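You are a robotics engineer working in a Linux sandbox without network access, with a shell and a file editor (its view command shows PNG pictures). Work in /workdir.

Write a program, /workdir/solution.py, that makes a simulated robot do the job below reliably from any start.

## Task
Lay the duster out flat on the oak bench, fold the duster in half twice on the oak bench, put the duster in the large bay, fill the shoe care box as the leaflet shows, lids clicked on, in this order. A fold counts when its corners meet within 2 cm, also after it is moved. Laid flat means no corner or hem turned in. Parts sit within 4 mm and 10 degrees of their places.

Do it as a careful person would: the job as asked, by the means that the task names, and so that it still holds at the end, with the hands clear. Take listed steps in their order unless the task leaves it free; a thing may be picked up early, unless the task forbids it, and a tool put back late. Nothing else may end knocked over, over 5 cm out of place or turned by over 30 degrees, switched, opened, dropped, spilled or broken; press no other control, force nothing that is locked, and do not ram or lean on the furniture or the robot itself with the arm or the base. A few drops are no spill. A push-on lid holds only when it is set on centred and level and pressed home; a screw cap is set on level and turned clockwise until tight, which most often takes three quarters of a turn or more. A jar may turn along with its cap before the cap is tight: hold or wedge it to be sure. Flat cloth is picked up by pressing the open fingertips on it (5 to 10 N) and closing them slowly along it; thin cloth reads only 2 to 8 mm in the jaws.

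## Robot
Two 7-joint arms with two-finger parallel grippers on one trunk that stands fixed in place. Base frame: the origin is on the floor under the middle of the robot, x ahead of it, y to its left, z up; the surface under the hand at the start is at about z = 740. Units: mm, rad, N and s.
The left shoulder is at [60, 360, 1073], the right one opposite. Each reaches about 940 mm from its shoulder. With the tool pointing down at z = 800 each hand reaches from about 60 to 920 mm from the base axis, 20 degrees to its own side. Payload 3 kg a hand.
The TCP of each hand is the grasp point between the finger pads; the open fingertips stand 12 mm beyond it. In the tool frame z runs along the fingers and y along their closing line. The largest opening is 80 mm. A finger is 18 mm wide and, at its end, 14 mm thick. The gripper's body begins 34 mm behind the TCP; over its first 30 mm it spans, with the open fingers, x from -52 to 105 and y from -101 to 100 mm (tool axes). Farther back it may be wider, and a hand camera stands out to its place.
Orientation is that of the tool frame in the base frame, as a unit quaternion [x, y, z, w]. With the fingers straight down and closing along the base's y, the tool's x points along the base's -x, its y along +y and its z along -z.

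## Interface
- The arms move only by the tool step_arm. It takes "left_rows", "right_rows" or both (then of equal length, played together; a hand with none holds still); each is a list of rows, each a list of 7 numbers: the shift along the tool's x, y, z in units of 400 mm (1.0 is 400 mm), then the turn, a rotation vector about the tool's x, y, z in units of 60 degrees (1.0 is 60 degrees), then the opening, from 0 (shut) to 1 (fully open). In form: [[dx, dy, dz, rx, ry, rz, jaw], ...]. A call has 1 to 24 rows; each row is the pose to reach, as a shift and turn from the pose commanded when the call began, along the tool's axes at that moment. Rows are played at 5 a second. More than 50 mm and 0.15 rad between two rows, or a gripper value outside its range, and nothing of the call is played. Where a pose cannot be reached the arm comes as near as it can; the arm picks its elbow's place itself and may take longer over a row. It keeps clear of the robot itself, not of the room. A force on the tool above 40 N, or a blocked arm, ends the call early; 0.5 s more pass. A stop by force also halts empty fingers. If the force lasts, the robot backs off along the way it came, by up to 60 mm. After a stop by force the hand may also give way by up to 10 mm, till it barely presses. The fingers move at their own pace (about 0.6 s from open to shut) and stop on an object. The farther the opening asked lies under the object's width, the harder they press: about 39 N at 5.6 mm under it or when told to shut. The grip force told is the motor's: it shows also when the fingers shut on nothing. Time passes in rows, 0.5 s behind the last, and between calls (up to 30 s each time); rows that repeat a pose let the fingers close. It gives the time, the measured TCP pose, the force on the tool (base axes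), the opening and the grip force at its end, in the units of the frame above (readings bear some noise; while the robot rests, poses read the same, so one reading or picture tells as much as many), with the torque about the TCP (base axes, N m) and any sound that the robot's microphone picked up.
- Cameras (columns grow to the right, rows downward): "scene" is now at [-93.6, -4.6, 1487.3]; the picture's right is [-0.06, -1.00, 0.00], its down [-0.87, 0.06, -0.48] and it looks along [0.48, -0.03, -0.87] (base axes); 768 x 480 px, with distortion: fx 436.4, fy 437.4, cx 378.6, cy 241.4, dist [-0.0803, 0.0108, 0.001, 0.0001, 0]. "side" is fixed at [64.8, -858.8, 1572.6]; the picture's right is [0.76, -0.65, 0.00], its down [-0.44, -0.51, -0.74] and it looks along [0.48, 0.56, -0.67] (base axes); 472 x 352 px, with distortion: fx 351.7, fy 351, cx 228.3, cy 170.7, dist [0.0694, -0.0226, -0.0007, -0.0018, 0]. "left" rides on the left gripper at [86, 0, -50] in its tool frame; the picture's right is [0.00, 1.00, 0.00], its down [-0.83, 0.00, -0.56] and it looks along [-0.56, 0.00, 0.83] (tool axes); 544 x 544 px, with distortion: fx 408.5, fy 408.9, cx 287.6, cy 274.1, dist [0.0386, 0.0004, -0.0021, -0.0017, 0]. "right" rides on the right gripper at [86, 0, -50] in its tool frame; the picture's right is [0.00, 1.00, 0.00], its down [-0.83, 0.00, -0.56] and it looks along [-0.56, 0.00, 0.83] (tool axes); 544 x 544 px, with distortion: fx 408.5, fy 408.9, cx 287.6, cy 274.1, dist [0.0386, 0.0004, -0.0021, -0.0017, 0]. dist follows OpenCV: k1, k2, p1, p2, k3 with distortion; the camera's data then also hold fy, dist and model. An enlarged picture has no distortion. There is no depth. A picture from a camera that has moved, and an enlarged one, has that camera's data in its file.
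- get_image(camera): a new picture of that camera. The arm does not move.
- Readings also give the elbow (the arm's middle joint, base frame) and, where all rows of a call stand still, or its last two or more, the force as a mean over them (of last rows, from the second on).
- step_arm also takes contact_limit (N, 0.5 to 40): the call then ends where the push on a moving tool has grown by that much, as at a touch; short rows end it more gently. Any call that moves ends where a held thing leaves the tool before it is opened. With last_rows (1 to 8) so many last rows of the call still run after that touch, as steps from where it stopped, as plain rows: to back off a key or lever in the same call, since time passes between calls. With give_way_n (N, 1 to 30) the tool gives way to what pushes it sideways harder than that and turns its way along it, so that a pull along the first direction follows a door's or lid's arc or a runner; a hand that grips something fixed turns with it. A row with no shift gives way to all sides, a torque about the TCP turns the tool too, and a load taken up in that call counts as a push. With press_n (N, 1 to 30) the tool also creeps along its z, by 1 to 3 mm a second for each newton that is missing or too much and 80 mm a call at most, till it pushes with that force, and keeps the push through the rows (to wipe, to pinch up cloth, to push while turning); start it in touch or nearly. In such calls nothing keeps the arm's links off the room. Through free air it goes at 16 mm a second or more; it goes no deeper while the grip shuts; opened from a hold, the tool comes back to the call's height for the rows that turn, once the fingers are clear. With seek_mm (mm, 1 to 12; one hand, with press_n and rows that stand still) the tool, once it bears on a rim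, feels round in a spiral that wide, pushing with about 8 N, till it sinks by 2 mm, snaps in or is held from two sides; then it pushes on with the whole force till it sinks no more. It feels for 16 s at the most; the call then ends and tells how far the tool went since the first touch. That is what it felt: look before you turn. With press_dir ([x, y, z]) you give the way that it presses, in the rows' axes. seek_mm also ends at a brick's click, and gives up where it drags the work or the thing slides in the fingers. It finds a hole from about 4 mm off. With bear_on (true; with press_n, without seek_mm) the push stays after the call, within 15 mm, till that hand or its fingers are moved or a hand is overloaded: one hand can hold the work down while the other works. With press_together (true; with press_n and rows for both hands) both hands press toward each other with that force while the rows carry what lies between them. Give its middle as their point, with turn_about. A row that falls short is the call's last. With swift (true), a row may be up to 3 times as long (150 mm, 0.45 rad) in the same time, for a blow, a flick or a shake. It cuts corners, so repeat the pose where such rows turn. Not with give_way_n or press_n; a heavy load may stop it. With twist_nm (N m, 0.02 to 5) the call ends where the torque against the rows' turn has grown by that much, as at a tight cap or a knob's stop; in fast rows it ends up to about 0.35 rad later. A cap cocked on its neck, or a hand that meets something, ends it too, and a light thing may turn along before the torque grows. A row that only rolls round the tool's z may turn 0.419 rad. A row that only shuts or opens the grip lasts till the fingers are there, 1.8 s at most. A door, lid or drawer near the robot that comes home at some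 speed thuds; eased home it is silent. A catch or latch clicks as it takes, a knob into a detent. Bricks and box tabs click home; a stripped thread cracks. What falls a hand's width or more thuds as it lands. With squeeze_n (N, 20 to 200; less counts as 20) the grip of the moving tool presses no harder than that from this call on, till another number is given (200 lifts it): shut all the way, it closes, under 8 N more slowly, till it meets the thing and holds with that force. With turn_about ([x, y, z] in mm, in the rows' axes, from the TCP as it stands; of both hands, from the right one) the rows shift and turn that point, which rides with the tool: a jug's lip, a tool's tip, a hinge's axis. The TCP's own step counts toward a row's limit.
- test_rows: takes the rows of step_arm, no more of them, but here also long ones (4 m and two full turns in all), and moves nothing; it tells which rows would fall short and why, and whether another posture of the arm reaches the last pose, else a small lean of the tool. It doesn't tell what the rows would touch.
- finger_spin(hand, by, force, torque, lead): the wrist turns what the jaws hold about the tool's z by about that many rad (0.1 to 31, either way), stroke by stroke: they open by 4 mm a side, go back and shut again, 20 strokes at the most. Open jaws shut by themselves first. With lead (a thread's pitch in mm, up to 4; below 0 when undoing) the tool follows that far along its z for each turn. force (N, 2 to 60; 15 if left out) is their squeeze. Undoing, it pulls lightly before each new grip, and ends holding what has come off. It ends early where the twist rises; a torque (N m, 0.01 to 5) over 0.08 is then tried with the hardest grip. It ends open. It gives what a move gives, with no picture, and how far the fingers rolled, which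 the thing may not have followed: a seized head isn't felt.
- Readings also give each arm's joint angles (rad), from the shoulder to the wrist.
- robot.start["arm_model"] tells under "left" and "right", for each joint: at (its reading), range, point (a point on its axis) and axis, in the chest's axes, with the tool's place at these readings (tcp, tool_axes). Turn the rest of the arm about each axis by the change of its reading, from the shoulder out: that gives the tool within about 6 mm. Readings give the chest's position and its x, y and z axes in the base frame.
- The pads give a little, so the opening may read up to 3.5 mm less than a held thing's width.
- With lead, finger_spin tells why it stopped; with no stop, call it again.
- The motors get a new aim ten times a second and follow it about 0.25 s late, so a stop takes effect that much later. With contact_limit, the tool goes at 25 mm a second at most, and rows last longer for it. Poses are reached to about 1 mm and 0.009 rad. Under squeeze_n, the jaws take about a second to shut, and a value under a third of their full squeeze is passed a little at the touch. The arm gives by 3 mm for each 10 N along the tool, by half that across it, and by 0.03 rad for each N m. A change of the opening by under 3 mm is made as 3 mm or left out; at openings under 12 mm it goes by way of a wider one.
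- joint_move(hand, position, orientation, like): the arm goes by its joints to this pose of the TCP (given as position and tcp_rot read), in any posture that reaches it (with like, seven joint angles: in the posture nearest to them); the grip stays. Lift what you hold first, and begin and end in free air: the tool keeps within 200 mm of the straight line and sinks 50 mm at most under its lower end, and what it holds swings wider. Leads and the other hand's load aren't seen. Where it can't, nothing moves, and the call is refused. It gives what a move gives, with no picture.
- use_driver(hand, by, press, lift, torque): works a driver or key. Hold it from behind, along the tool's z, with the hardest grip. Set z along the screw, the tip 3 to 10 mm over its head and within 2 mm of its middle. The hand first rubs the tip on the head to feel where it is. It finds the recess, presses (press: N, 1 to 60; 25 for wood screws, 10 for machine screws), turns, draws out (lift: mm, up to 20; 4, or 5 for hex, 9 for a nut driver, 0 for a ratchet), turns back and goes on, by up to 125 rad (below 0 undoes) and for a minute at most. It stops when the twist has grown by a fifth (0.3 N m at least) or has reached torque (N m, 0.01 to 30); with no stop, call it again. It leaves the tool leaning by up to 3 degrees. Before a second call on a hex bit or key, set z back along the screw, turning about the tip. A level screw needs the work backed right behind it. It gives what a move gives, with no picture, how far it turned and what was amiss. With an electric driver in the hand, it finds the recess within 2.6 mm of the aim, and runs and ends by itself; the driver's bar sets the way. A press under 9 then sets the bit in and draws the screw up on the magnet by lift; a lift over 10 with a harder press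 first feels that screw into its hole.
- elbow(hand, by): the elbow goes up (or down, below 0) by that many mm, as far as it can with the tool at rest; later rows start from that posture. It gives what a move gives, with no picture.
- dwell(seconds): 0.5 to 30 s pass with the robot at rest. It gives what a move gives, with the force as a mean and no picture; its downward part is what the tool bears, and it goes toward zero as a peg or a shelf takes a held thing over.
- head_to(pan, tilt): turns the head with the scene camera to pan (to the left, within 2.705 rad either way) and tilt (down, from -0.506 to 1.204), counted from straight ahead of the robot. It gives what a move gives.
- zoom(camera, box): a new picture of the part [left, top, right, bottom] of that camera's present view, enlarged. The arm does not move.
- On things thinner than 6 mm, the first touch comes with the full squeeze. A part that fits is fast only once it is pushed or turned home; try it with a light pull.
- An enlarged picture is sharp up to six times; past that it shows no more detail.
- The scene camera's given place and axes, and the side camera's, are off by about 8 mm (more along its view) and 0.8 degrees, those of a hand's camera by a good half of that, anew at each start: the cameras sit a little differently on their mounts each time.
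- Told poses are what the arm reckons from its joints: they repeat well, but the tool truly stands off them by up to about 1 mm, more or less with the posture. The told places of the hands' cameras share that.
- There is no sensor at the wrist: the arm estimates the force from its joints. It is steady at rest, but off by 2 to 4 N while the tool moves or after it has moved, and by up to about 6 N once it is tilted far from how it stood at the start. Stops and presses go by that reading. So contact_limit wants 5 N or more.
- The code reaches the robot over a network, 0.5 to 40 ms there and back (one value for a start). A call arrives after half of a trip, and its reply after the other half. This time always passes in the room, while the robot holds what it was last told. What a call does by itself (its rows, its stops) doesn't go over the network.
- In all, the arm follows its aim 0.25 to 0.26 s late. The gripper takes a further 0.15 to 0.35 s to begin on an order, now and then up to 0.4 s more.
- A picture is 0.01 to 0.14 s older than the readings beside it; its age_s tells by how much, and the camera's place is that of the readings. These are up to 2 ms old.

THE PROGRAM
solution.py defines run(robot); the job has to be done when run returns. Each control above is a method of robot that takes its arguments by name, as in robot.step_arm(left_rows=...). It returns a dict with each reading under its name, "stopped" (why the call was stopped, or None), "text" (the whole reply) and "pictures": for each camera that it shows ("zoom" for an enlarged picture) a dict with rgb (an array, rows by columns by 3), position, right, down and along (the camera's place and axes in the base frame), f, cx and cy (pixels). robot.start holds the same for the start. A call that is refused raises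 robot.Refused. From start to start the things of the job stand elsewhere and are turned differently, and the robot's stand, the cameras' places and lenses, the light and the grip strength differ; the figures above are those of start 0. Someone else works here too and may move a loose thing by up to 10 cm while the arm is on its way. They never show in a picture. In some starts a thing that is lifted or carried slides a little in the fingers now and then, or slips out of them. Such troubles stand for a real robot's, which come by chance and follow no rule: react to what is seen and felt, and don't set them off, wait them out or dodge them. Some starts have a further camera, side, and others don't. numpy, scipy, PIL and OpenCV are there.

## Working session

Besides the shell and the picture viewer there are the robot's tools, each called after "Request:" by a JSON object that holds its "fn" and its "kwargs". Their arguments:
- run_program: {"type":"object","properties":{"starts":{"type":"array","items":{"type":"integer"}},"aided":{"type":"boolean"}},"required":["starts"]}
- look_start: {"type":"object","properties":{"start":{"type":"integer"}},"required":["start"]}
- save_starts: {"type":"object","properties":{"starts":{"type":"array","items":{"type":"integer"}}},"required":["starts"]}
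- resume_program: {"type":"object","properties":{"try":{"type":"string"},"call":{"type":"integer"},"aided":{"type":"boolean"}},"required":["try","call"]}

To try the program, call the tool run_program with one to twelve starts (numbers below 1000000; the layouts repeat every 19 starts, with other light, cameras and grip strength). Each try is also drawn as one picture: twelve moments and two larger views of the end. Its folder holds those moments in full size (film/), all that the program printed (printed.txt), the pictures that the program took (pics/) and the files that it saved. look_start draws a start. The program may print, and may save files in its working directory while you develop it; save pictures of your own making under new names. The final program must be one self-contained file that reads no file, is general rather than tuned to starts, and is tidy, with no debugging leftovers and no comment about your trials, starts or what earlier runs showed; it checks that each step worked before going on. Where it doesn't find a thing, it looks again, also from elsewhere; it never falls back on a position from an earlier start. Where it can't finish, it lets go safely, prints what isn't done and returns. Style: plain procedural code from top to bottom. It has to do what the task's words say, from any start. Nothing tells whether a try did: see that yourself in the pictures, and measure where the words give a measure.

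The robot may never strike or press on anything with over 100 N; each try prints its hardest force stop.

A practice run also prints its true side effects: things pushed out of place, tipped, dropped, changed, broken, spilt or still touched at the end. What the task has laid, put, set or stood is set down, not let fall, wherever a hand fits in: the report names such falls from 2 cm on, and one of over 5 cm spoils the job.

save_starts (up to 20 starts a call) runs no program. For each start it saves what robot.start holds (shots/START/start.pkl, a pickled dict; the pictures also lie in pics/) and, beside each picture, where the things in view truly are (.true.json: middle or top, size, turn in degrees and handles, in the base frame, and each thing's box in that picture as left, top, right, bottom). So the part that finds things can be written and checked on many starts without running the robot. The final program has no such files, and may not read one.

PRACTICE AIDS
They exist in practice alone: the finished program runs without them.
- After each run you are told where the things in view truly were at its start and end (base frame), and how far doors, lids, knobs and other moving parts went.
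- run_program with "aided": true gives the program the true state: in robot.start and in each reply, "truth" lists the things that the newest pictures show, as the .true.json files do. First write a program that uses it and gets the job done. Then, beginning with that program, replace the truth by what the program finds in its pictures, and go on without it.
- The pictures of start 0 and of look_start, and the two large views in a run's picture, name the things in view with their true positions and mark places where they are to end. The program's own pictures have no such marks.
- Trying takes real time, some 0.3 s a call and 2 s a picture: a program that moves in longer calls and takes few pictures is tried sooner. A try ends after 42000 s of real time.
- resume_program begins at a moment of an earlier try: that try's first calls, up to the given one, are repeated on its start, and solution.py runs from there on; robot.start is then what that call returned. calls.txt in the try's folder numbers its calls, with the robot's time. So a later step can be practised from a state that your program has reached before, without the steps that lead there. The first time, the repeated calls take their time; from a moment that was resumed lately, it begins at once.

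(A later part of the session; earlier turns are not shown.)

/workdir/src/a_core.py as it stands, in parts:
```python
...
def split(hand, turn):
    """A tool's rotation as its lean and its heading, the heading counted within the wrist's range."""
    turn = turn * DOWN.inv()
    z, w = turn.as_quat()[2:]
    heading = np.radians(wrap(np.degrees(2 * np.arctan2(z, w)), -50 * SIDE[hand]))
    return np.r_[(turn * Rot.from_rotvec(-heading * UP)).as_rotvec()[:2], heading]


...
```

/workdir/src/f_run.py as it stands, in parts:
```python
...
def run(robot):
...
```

View /workdir/tmp/m.png

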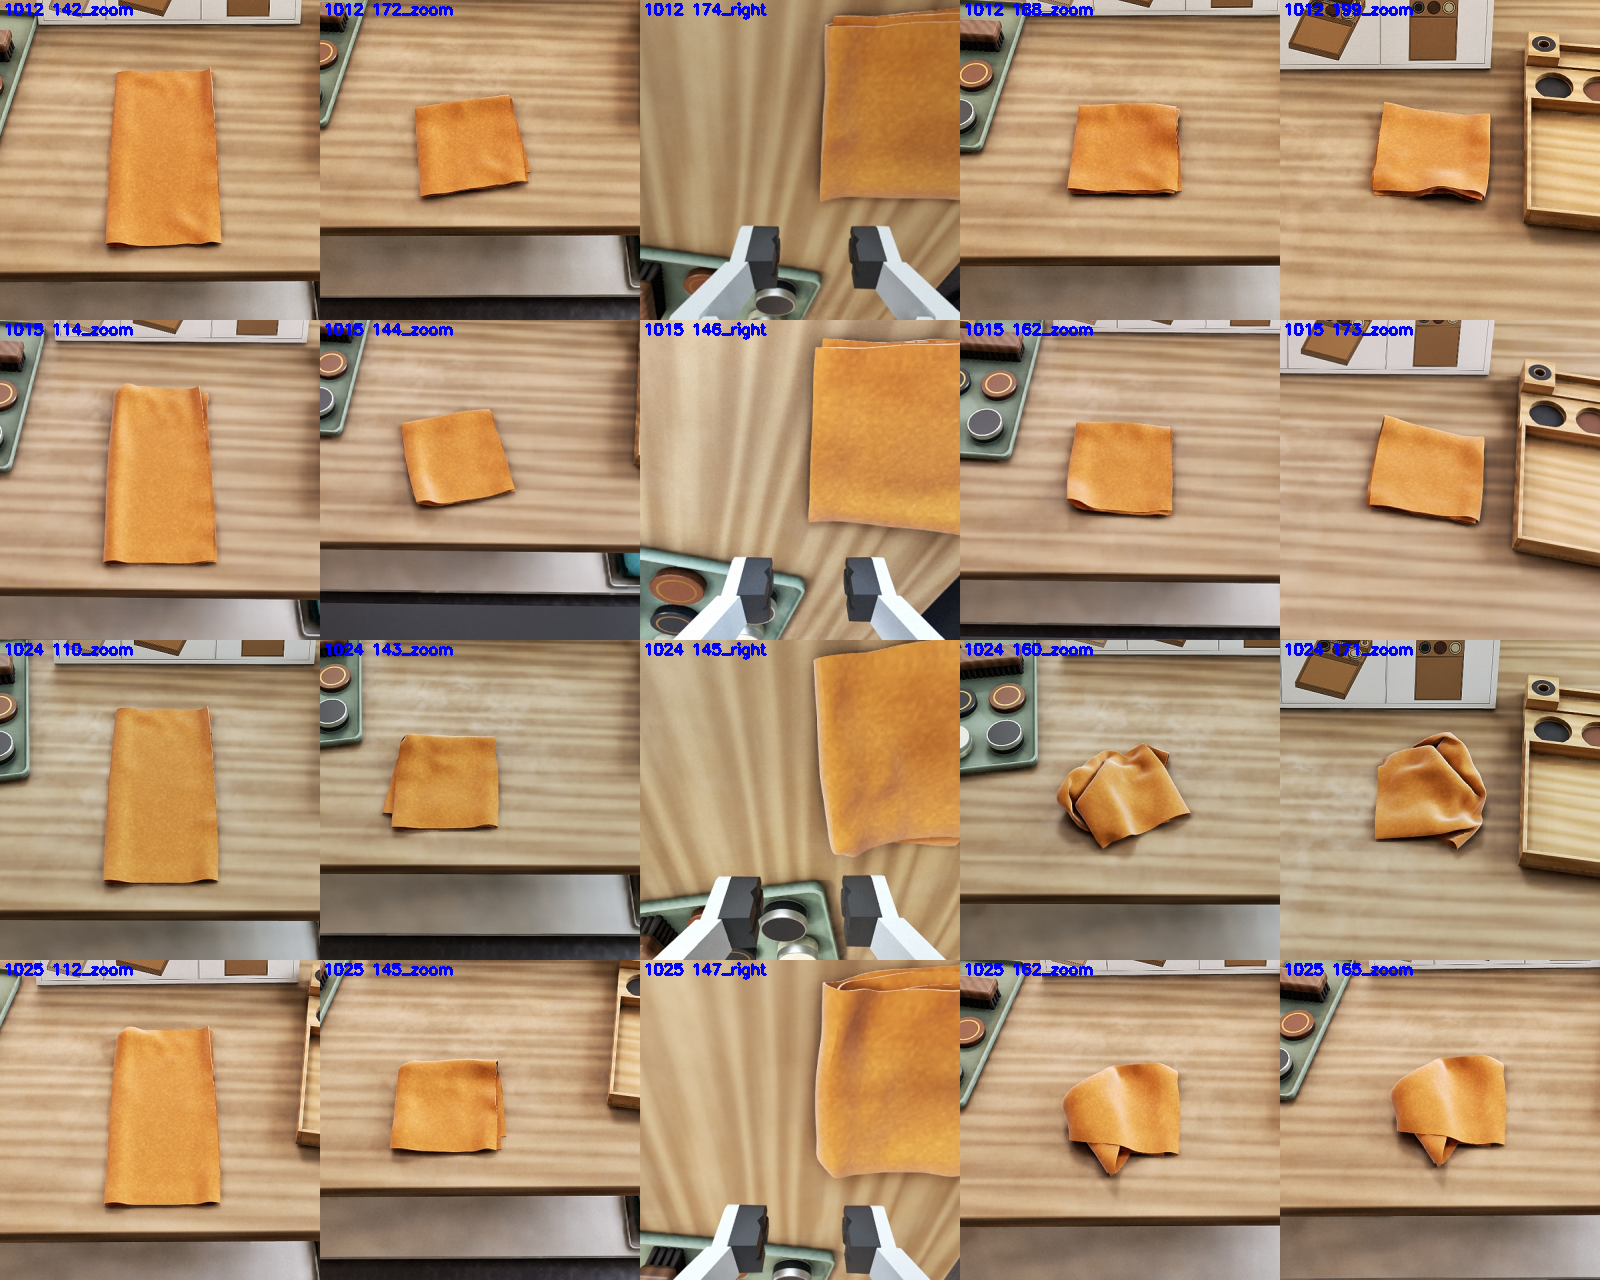

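```bash
cd /workdir && ls runs/085_start1017/pics/*.png | sed 's/.*\///;s/.png//;s/_zoom/z/;s/_scene/S/;s/_right/R/;s/_left/L/' | awk '$1+0>230' | tr '\n' ' '; echo
```

```text
234z 237R 239R 244S 245z 246z 247z 248z 251R 253R 257R 264R 269L 271L 281z 284R 286R 293S 294z 295z 296z 297z 300R 302R 307S 308z 309z 310z 311z 314R 316R 321S 322z 323z 324z 326z 327z 330R 332R 337S 338z 339z 340z 342z 343z 346R 351S 352z 353z 354z 356z 357z 360R 362R 367S 368z 369z 370z 371z 374R 376R 381S 382z 383z 384z 386z 387z 390R 392R 397S 398z 399z 400z 402z 403z 406R 408S 409z 410z 411z 412z 415R 417R 422S 423z 424z 425z 427z 428z 431R 433S 434z 435z 436z 438z 
```

View /workdir/runs/085_start1017/film.png

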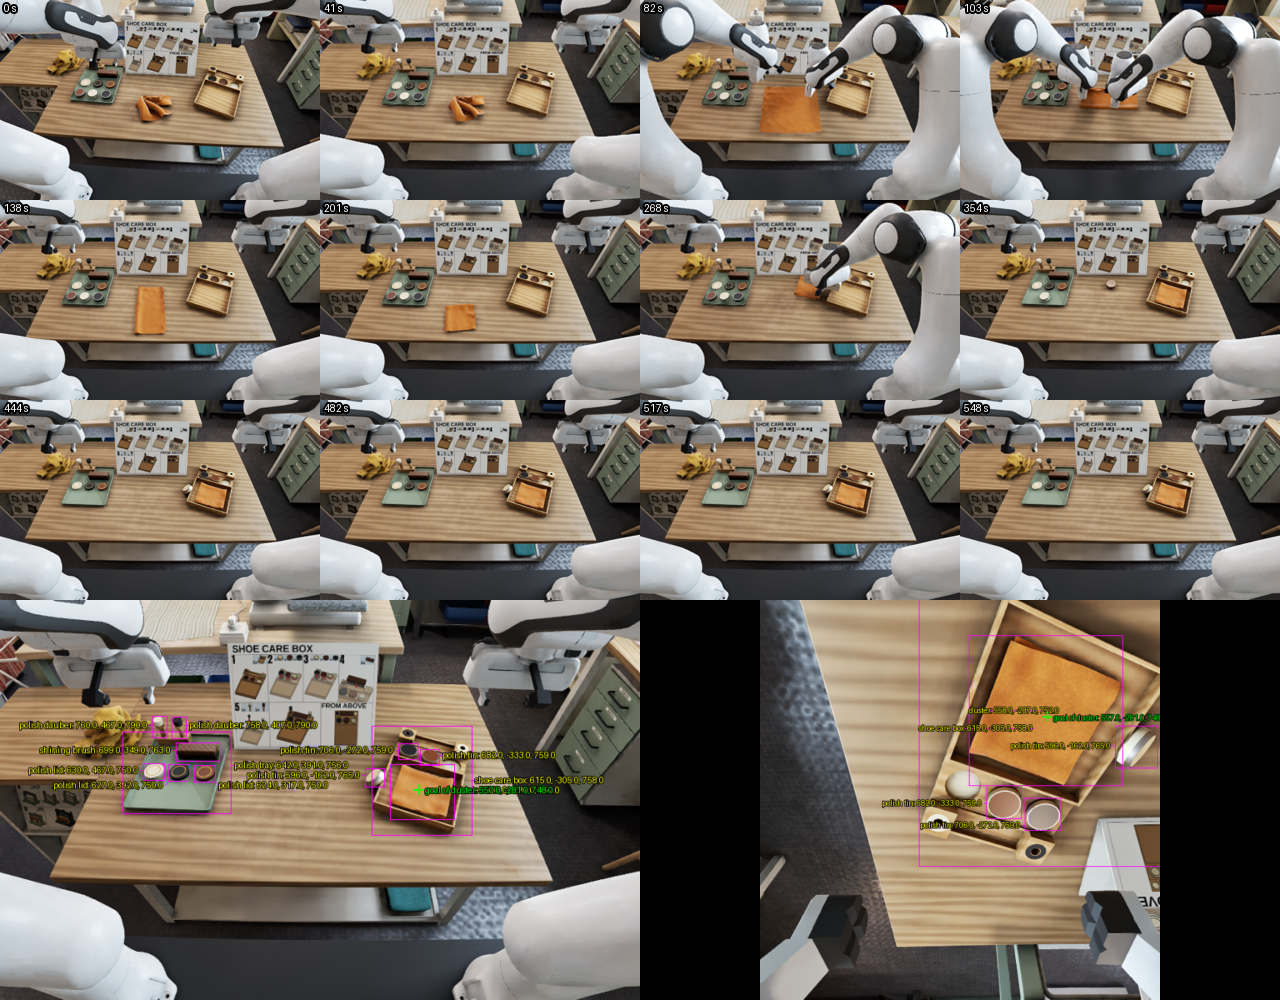

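```bash
cd /workdir && python3 tmp/g2.py 070 | cut -c1-250; python3 tmp/g2.py 083 | cut -c1-250; for s in 574 575 577 585; do grep -h " M \|pressing\|pinched\|hang\|regrip\|spine\|on crest" runs/084_start$s/log.txt | tail -n +4 | head -9 | cut -c1-200; echo; done
```

```text
513 0 trouble the duster is not in sight | trouble something is in the way of the fingers | PRINT Stopped the duster does not lie flat
514 1 L[2,7,12] R[3,-7,0] | LAN:10 [-6,-2],[4,-2],[3,2] | pr6.7 | REG:8 [-6,0],[-1,-2],[1,2] | LAN:8 [-6,1],[-1,-2],[1,2] | S8 [-6,-2],[0,-2],[0,1] y206 | p3.4 | bay6 [0,2],[1,-3],[1,0]
515 2 L[-6,2,14] R[-9,0,0] | LAN:25 [-18,-7],[-1,-1],[3,7] | pr3.4 | REG:25 [-18,-7],[1,1],[3,6] | LAN:30 [-14,27],[0,5],[3,12] | S30 [-13,27],[-1,6],[3,12] y178 | p2.0 | bay19 [-12,-2],[-13,0],[2,10]
516 3 L[-2,5,11] R[-2,1,1] | LAN:20 [-16,-6],[-3,1],[1,4] | pr5.1 | REG:20 [-16,-4],[-1,2],[2,3] | LAN:21 [-16,-2],[-1,4],[3,4] | S19 [-15,-5],[-2,4],[1,4] y192 | p3.6 | bay8 [-3,-1],[0,2],[1,3]
517 4 L[0,8,14] R[-4,5,4] | LAN:22 [-17,-9],[-5,-2],[1,4] | pr3.5 | REG:23 [-19,-4],[-9,1],[2,4] | LAN:36 [-8,35],[-10,2],[1,5] | S36 [-20,30],[-10,-2],[0,5] y200 | p4.9 | bay6 [-4,2],[-3,0],[0,3]
518 5 L[2,10,13] R[-1,5,3] | LAN:12 [-5,2],[5,4],[5,0] | pr6.8 | REG:13 [-5,3],[6,3],[6,0] | LAN:13 [-4,4],[6,1],[5,-2] | S12 [-5,2],[5,3],[5,0] y199 | p5.4 | bay7 [-1,3],[2,2],[2,2]
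519 6 L[-3,4,15] R[-4,2,1] | LAN:21 [-17,-6],[-1,3],[0,6] | pr3.7 | REG:21 [-17,-5],[-4,3],[1,6] | LAN:14 [-10,0],[-9,-2],[1,6] | S14 [-11,0],[-10,-1],[1,6] y182 | p3.0 | bay9 [-4,1],[-4,3],[2,6]
520 7 L[-3,7,12] R[-4,0,1] | LAN:21 [-16,-6],[-10,-9],[2,5] | pr6.9 | REG:22 [-18,-4],[-16,-7],[2,5] | LAN:22 [-17,-6],[-15,-9],[2,4] | S21 [-18,-7],[-15,-10],[1,4] y182 | p3.3 | bay9 [-4,0],[-5,-3],[0,3]
522 8 L[-5,3,12] R[-9,2,0] | LAN:22 [-19,-7],[-1,0],[0,4] | pr3.7 | REG:22 [-19,-5],[-3,2],[0,5] | LAN:32 [-14,29],[-6,3],[0,8] | S32 [-15,29],[-5,3],[0,8] y182 | p1.9 | bay31 [-12,28],[-14,0],[0,7]
524 9 L[-3,4,13] R[-7,10,6] | LAN:20 [-15,-5],[-2,6],[1,4] | pr3.8 | REG:19 [-16,-3],[-4,2],[2,3] | LAN:20 [-16,-4],[-3,1],[3,3] | S19 [-15,-7],[-4,0],[2,2] y192 | p3.0 | bay9 [-2,-1],[0,1],[2,1]
525 10 L[5,8,13] R[3,-10,0] | LAN:23 [-6,1],[5,6],[11,16] | pr4.1 | REG:25 [-7,1],[8,7],[13,16] | LAN:31 [9,30],[-2,6],[16,11] | S31 [-11,29],[-1,5],[9,18] y206 | p1.6 | bay19 [-4,3],[-7,2],[7,15]
528 11 L[-1,6,13] R[-5,8,7] | LAN:18 [-17,-7],[-6,-5],[-7,-9] | pr4.1 | REG:18 [-17,-4],[-4,-1],[-6,-5] | LAN:18 [-18,-2],[-5,1],[-6,-4] | S18 [-16,-8],[-5,-2],[-4,-7] y198 | p3.4 | bay9 [-5,-4],[-4,-2],[-2,-5]
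551 0 L[1,6,13] R[-1,-1,2] | LAN:10 [-8,1],[1,0],[2,2] | pr7.2 | S11 [-8,-1],[0,1],[1,3] y198 | p3.4 | bay5 [0,2],[0,0],[1,2] | PRINT Stopped: the cream dauber does not go into its place | PRINT Not done: the cream dauber, the black dauber
552 1 L[3,7,13] R[11,-5,0] | LAN:17 [-8,3],[-12,-5],[2,4] | pr6.5 | S18 [-9,1],[-12,-9],[1,2] y212 | p0.00 | p0.00 | p0.00 | p2.0 | bay42 [1,3],[-35,-14],[1,5] | PRINT All done.
553 2 L[0,13,13] R[-4,8,5] | LAN:13 [-12,3],[0,-1],[0,-1] | pr6.5 | S14 [-12,2],[1,1],[0,0] y199 | p3.4 | bay7 [-1,3],[2,1],[1,0] | PRINT All done.
554 3 L[3,7,13] R[-1,-1,1] | LAN:15 [-15,3],[-1,-2],[-4,-3] | pr6.1 | S20 [-17,-2],[3,2],[-2,-1] y194 | p5.0 | bay5 [-1,1],[-1,-1],[1,0] | PRINT All done.
555 4 L[6,7,12] R[8,-10,0] | LAN:18 [-3,1],[-3,-10],[9,3] | pr6.8 | S16 [-3,1],[-4,-10],[7,1] y197 | p3.1 | bay16 [0,2],[-7,-9],[2,3] | PRINT All done.
556 5 L[5,8,13] R[1,0,2] | LAN:51 [-35,34],[5,2],[3,3] | pr3.7 | S49 [-42,25],[2,4],[2,4] y204 | p3.7 | bay32 [-13,22],[2,3],[2,4] | PRINT Stopped: the duster is not in sight | PRINT Not done: putting it in the bay, the black tin, the brown tin, t
557 6 L[-1,5,12] R[-3,5,4] | LAN:22 [-18,-7],[-8,-4],[1,3] | pr5.1 | S26 [-18,-8],[5,6],[1,1] y197 | p3.4 | bay9 [-2,-3],[0,2],[0,2] | PRINT All done.
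558 7 L[0,6,16] R[-2,-1,1] | LAN:19 [-14,-1],[2,5],[2,8] | pr7.8 | S17 [-10,0],[2,9],[-2,8] y198 | p5.0 | bay11 [0,1],[2,8],[0,8] | PRINT All done.
560 8 L[4,8,13] R[-5,-1,1] | LAN:13 [-8,-2],[1,0],[3,4] | pr4.2 | S9 [-5,-2],[0,2],[1,4] y198 | p4.6 | bay5 [0,2],[1,2],[2,3] | PRINT All done.
562 9 L[5,9,13] R[0,-2,1] | LAN:18 [-16,3],[1,0],[0,2] | pr5.5 | S18 [-16,-3],[1,3],[0,1] y197 | p5.1 | bay5 [-2,1],[-1,0],[1,2] | PRINT All done.
563 10 L[4,15,13] R[4,-2,1] | LAN:22 [-13,13],[-17,-9],[-2,3] | pr6.7 | S23 [-12,14],[-16,-9],[-2,1] y206 | p1.9 | bay27 [-12,13],[-20,-13],[-2,2] | PRINT All done.
566 11 L[5,8,13] R[1,-4,0] | LAN:17 [-17,0],[-4,-4],[-5,-3] | pr6.7 | S18 [-16,-5],[-1,3],[-2,-2] y197 | p5.4 | bay6 [-4,-1],[-4,-1],[0,0] | PRINT All done.
95|133 M true-est -1.1
98|141 pressing [[755.1,7.3],[756.2,7.6]]
107|153 pinched [[left,[480.1,59.1,799.8],10.6],[right,[479.1,-42.6,764.4],5.8]]
110|158 hang [T[-10,3,55],3[4,-11,48],2[9,-13,54],B[15,-19,67]]
115|172 regrip 7.0
126|191 spine [-7.2,-0.38,0.00] -352.6
128|193 on crest 758.0 1.0
130|197 pinched [[right,[489.3,70.7,758.5],2.0]]
151|225 spine [0.02,0.32,0.00] -356.0

96|136 M true-est 2.0
99|143 pressing [[754.9,7.4],[755.9,6.8]]
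109|160 pinched [[left,[478.0,92.1,800.3],4.3],[right,[478.1,-11.7,768.1],4.3]]
112|165 hang [T[4,-16,61],3[27,-23,50],2[27,-18,56],B[40,-18,59]]
117|178 regrip 4.2
128|196 spine [-8.5,-0.16,0.00] -357.8
130|198 on crest 758.8 -1.1
132|202 pinched [[right,[478.3,98.7,758.6],2.0]]
153|231 spine [0.10,0.85,0.00] 4.3

97|139 M true-est 0.65
100|145 pressing [[755.5,10.2],[756.4,4.4]]
110|165 pinched [[left,[429.8,43.5,800.4],5.5],[right,[430.2,-59.9,771.3],4.8]]
113|171 hang [T[5,-15,48],3[24,-28,49],2[28,-18,49],B[44,-26,62]]
118|184 regrip 6.9
128|203 spine [-6.9,-0.74,0.00] -363.7
130|206 on crest 758.6 0.80
133|216 pinched [[right,[425.3,47.3,758.7],5.2]]
156|252 spine [-0.63,-1.2,0.00] 0.61

94|136 M true-est 3.0
97|143 pressing [[755.6,6.0],[756.2,8.8]]
106|158 pinched [[left,[556.6,83.0,799.7],4.0],[right,[557.9,-19.0,769.5],5.0]]
109|164 hang [T[-16,-19,49],3[0,-24,46],2[2,-19,47],B[8,-22,50]]
114|178 regrip 7.2
124|193 spine [-5.7,-1.4,0.00] -360.4
126|195 on crest 758.5 0.50
128|205 pinched [[right,[569.0,81.2,759.0],4.0]]
150|240 spine [-0.05,-0.13,0.00] 2.2
```

```bash
cd /workdir && cat dev/z0.py | cut -c1-220; cat dev/z1.py | head -20 | cut -c1-200; sed -n 1,200p dev/hook.py | grep -n "def \|class " | cut -c1-160; ls runs/084_start574/state*; sed -n 112,135p runs/084_start574/calls.txt | tr '\n' ';'; grep -n "" runs/084_start574/log.txt | sed -n '/regrip/,/squared/p' | cut -c1-200
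```

```text
def _resume(robot):
    _begin(robot); now.jaw = {h: 0 if opening(h) < 12 else opening(h) for h in HANDS}
    now.edge = position('left')[0] + 28
    g = SimpleNamespace(half=apart(position('left'), position('right')) / 2, lane=(position('left')[1] + position('right')[1]) / 2, pitch=10)
    return g
def held(g, x, z, lean=0):
    return {hand: (p, rolled(drawn_back(p, facing(-90 * SIDE[hand], g.pitch)), 0, lean), None)
            for hand in HANDS for p in [np.array([now.edge + x, g.lane + g.half * SIDE[hand], BENCH + z])]}
def land(g, lean=0):
    way = ((-28, 95, 0), (0, 78, 0.2), (60, 65, 0.6), (140, 45, 1), (170, 21 + lean / 8, 1))
    carry(together(*(held(g, x, z, lean * s) for x, z, s in way)), 18)
    note_spread('right', 'landed')
def regrip(g):
    stay(HANDS, 2, 15)
    go({hand: [(position(hand) + [0, g.half + 4, 0], None, None)] for hand in HANDS}, step=14)
    stay(['right'], 2, 0, squeeze_n=60)
    note('regrip', opening('right'))
    go({'left': [(position('left') + [0, 60, 80], None, 80)]})
    go({'left': [(position('left') + [100, 200, 150], None, 80)]})
    note_spread('right', 'regripped')
def drag(g, way, tag, step=18):
    go({'right': [(np.array([now.edge + x, g.lane + g.half + 4, BENCH + z]), rolled(facing(90, g.pitch), 0, lean), None) for x, z, lean in way]}, step)
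    note_spread('right', tag)
def _known(run):
    t = open('/workdir/runs/%s/log.txt' % run).read()
    for cam, m in zip(('left', 'right', 'scene'), re.findall(r'mount (\[.*?\]) (\[.*?\])', t)):
        now.mount[cam] = np.r_[json.loads(m[0]), np.radians(np.array(json.loads(m[1])) / 10)]
    now.box = np.array(json.loads(re.search(r'found (\[.*?\])', t).group(1)))
    now.view = picture('scene'); now.tray = find_tray(); now.leaflet = find_leaflet()
def spread_at(tag, yaw):
    note_keep('r', picture('right')); _dev.yaw = yaw; note('@' + tag, _cloth())
    note_keep('s', close_up(position('right'), 170))
def _resume2(robot):
    _begin(robot); now.jaw = {h: 80 for h in HANDS}
def jaws(seq, press=8, tag=None):
    play({hand: [(position(hand), now.turn[hand], jaw) for jaw in seq] for hand in HANDS}, press_n=press, squeeze_n=60)
    note('jaws', seq, [opening(h) for h in HANDS], [position(h)[2] for h in HANDS]); note_keep('r', picture('right'))
def clamp_and_hang(z=28):
    go({hand: [(at(position(hand), BENCH + z), None, max(13, opening(hand)))] for hand in HANDS})
    note_keep('r', picture('right'))
    stay(HANDS, 3, 0, squeeze_n=60); note('clamped', [opening(h) for h in HANDS]); note_keep('r', picture('right'))
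    go({hand: [(at(position(hand), BENCH + 180), None, None)] for hand in HANDS}, 25)
    note_hand('right', 'hang')
def one(hand, seq, press=8):
    play({hand: [(position(hand), now.turn[hand], jaw) for jaw in seq]}, press_n=press, squeeze_n=60)
    note('jaws', hand, seq, opening(hand), position(hand)[2]); note_keep('r', picture('right'))
def clamp(hand, z=28):
    move(hand, at(position(hand), BENCH + z), None, max(13, opening(hand))); stay([hand], 3, 0, squeeze_n=60); note('clamped', hand, opening(hand))
def hang():
    note_keep('r', picture('right'))
    go({hand: [(at(position(hand), BENCH + z), None, None) for z in (70, 180)] for hand in HANDS}, 25)
    note_hand('right', 'hang')
def to_edge(edge):
    now.edge = edge
    g = SimpleNamespace(half=apart(position('left'), position('right')) / 2, lane=(position('left')[1] + position('right')[1]) / 2, pitch=10)
    x = position('left')[0] - edge
    carry(together(held(g, x, 90), held(g, x, 175), held(g, -28, 175)), 25); note_hand('right', 'hang')
    return g
def main(robot):
    _resume2(robot); v = int(open('/workdir/tmp/v.txt').read()); open('/workdir/tmp/v.txt', 'w').write(str(v + 1)); note('V', v)
    stay(HANDS, 6, press_n=8)
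    jaws((80, (48, 56)[v]))
    one('left', (now.jaw['left'], 13)); clamp('left'); move('left', at(position('left'), BENCH + (60, 52)[v]), step=12); note_keep('r', picture('right'))
    one('right', (now.jaw['right'],) * 2 + (13,)); clamp('right', (28, 30)[v]); note_keep('r', picture('right'))
    g = to_edge(300); land(g); regrip(g); let_fall(['right'], 30); note_spread('right', 'free')
7:def _fmt(x):
12:def note(*a):
15:def startno():
18:def true_things(name): return [x for x in _dev.truth if x['name'] == NAME.get(name, name)]
19:def truth(kind, near):
24:def truth_box(pose, found):
29:class _Wrap:
30:    def __init__(s, robot): s._r = robot; s.start = robot.start; s.Refused = robot.Refused
31:    def __getattr__(s, name):
32:        def call(**kw):
42:def note_save():
44:def _load(robot, f):
46:def _begin(robot):
50:def note_keep(name, pic):
53:def note_corner(tag, p):
58:def _layers(d):
61:def _cloth():
71:def note_sheet(s):
74:def note_cloth(tag):
76:def note_hand(hand, tag):
81:def note_spread(hand, tag):
83:def note_fold(tag, hand, p):
88:def note_drop(hand, name, way):
93:def note_aim(name, offset):
102:def variant(): return STARTS.index(startno()) if startno() in globals().get('STARTS', []) else 0
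104:def print(*a): note('PRINT', *a)
105:def run(robot):
110:def force(hand): return np.array(now.reading[hand + '_contact_force'], float)
runs/084_start574/state_027.pkl
112 162.7 s get_image;113 164.9 s step_arm;114 166.2 s step_arm;115 171.9 s step_arm;116 173.5 s step_arm;117 176.9 s step_arm;118 179.4 s joint_move;119 181.3 s step_arm;120 185.2 s step_arm;121 187.3 s joint_move;122 187.3 s get_image;123 187.5 s zoom;124 187.7 s zoom;125 190.9 s step_arm;126 190.9 s get_image;127 192.4 s step_arm;128 193.3 s step_arm;129 195.4 s step_arm;130 196.7 s step_arm;131 197.4 s step_arm;132 197.4 s get_image;133 200.0 s step_arm;134 200.0 s get_image;135 201.9 s step_arm;44:115|172 regrip 7.0
45:118|179 untwisted left [-0.03,-0.27,-0.02,2.3,0.00,1.1,-0.04]
46:121|187 untwisted right [-0.02,-0.27,-0.03,2.3,-0.01,1.1,-0.04]
47:124|187 SPREAD 20/20[[-6,4,-2],[-12,-16,-2],[-3,-9,-2]] z743 [[165,163,155,144],16,183]
48:126|191 spine [-7.2,-0.38,0.00] -352.6
49:128|193 on crest 758.0 1.0
50:130|197 pinched [[right,[489.3,70.7,758.5],2.0]]
51:132|197 crest [T[129,-68,1],3[135,-70,3],2[133,-80,1],B[122,-84,1]]
52:134|200 @squared SPREAD 21/21[[-6,4,-3],[-16,-13,-3],[-2,-8,-3]] z744
```

```bash
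cd /workdir && sed -n 29,87p dev/hook.py | cut -c1-200; for s in 574 575 577 585; do ls runs/084_start$s/my_1[0-4]*.pkl | sed 's/.*my_//;s/.pkl//' | tr '\n' ' '; echo; done; cat dev/pics.py | head -30
```

```text
class _Wrap:
    def __init__(s, robot): s._r = robot; s.start = robot.start; s.Refused = robot.Refused
    def __getattr__(s, name):
        def call(**kw):
            r = getattr(s._r, name)(**kw); _dev.calls += 1; _dev.time = r.get('time', _dev.time)
            if r.get('pictures'):
                _dev.pics += 1
                t = r.get('truth'); _dev.truth = (t['things'] if isinstance(t, dict) else t) or []
            elif name != 'test_rows':
                extra = [l for l in r['text'].split('\n') if l and not l.startswith(('left_', 'right_', 'time', 'chest', 'head', 'left joints', 'right joints', 'stops so far')) and 'as much as was ask
                if extra: note('  TEXT', ' / '.join(e[:230] for e in extra))
            return r
        return call
def note_save():
    pickle.dump({k: v for k, v in vars(now).items() if k not in ('robot', 'reading')}, open('state_%03d.pkl' % _dev.calls, 'wb'))
def _load(robot, f):
    vars(now).update(pickle.load(open('/workdir/runs/' + f, 'rb'))); now.robot, now.reading = robot, robot.start
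def _begin(robot):
    now.robot, now.reading, now.leaflet, now.stowed, now.sideways, now.bumps = robot, robot.start, None, [], [], []
    now.turn = {hand: rotation(hand) for hand in HANDS}; now.jaw = {hand: 80 for hand in HANDS}
    now.mount = {camera: np.zeros(6) for camera in ('left', 'right', 'scene')}
def note_keep(name, pic):
    d = {k: v for k, v in pic.items() if isinstance(k, str)}; d['truth'] = _dev.truth
    pickle.dump(d, open('my_%03d%s.pkl' % (_dev.calls, name), 'wb'))
def note_corner(tag, p):
    d = true_things('duster')
    if not d: return note('corner', tag, p)
    c = np.array(d[0]['own_corners']); near = [i for i in range(4) if apart(c[i], p) < 40]
    note('corner', tag, p, 'true-est', ['c%d' % i + _fmt((c[i] - p).round().astype(int)) for i in near])
def _layers(d):
    c = np.array(d[0]['own_corners'], float)
    return c[[1, 2, 3, 0]]   # top, bottom, second, third
def _cloth():
    d = true_things('duster')
    if not d: return ''
    c = np.array(d[0]['own_corners']); pairs = [(i, j) for i in range(4) for j in range(i)]
    far = max(np.linalg.norm(c[i] - c[j]) for i, j in pairs); flat = max(apart(c[i], c[j]) for i, j in pairs); l = _layers(d)
    m = [1, -_dev.side, 1]
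    if far < 80: return 'SPREAD %.0f/%.0f' % (far, flat) + _fmt((placed(l[:3] - l[3], [0, 0, 0, -_dev.yaw]) * m).round().astype(int)) + ' z%d' % l[3][2]
    if d[0]['lies_open'] < 0.6 and apart(c[0], c[1]) < 70: return 'FOLD1 L' + _fmt(placed(c[1] - c[0], [0, 0, 0, -_dev.yaw])[0].round().astype(int)) + ' R' + _fmt(placed(c[2] - c[3], [0, 0, 0, -_dev.y
    return 'OPEN %s ' % d[0]['lies_open'] + _fmt(c.astype(int))
_dev.yaw = 0; _dev.side = 1
def note_sheet(s):
    if s is not None: _dev.yaw = s.yaw
    note(_cloth(), s and (s.sides.round().astype(int), round(s.stray), round(s.yaw)))
def note_cloth(tag):
    note_keep('d', close_up(now.duster, 240)); note(tag, _cloth())
def note_hand(hand, tag):
    note_keep(hand[0], picture(hand)); d = true_things('duster')
    if d:
        c = np.array(d[0]['own_corners']); p = at(position(hand), BENCH)
        c = _layers(d); note(tag, ['TB23'[i] + _fmt(((c[i] - p) * [-1, 1, 1]).round().astype(int)) for i in (0, 3, 2, 1) if apart(c[i], p) < 185])
def note_spread(hand, tag):
    note_keep(hand[0], picture(hand)); _dev.yaw = 180; note('@' + tag, _cloth())
def note_fold(tag, hand, p):
    note_keep(hand[0], picture(hand)); d = true_things('duster')
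    if d:
        c = np.array(d[0]['own_corners']); i, j = (1, 0) if hand == 'left' else (2, 3)
        note('F', tag, hand, 'top', (c[i] - at(p, BENCH)).round().astype(int), 'bottom', (c[j] - at(p, BENCH)).round().astype(int))
104r 110r 112r 124s 126r 132r 134r 139s 149s 
105r 112r 114r 126s 128r 134r 136r 141s 
106r 113r 115r 126s 128r 135r 138r 144s 
103r 109r 111r 122s 124r 130r 133r 138s 148s 
# usage: pics.py px cols run_start:name,name ...   (names like 045l; a bare letter or * pattern is globbed)
exec(open('/workdir/dev/off.py').read())
W, cols = int(sys.argv[1]), int(sys.argv[2]); ims = []
for arg in sys.argv[3:]:
    d, names = arg.split(':'); run, k = d.split('_'); fs = sorted(glob.glob(f'runs/{run}_start{k}/my_*.pkl'))
    sel = []
    for n in names.split(','):
        if '~' in n: a, b = n.split('~'); sel += fs[int(a or 0):int(b) if b else None]
        else: sel.append(fs[int(n)] if int(n) < len(fs) else None)
    for f in sel:
        if f is None: ims.append(np.zeros((W, W, 3), np.uint8)); continue
        p = load(f); t = things(p, 'duster') if p.get('truth') else []; im = p['rgb'][:, :, ::-1].copy()
        if im.shape[0] != im.shape[1]:
            if t:
                uv = project(p, np.array(t[0]['own_corners'] + t[0]['corners'])); (x0, y0), (x1, y1) = uv.min(0), uv.max(0)
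                s = int(max(x1 - x0, y1 - y0) + 60); im = cv2.getRectSubPix(im, (s, s), (float(x0 + x1) / 2, float(y0 + y1) / 2))
            else: im = im[:, 144:624]
        im = cv2.resize(im, (W, W), interpolation=cv2.INTER_AREA if im.shape[0] > W else cv2.INTER_CUBIC)
        cv2.putText(im, f'{k}:{fs.index(f)}:{f[-8:-4]}', (3, 14), 0, 0.5, (255, 255, 0), 1, cv2.LINE_AA); ims.append(im)
mont('tmp/m.png', ims, cols, W)
```

```bash
cd /workdir && python3 - <<'E'
import glob
a=[]
for s,ns in ((574,'104r 110r 112r 126r 132r'),(575,'105r 112r 114r 128r 134r'),(577,'106r 113r 115r 128r 135r')):
    fs=[f[-8:-4] for f in sorted(glob.glob('runs/084_start%d/my_*.pkl'%s))]
    a.append('084_%d:'%s+','.join(str(fs.index(n)) for n in ns.split()))
import subprocess; subprocess.run(['python3','dev/pics.py','330','5']+a)
E
```

```text
(no output)
```

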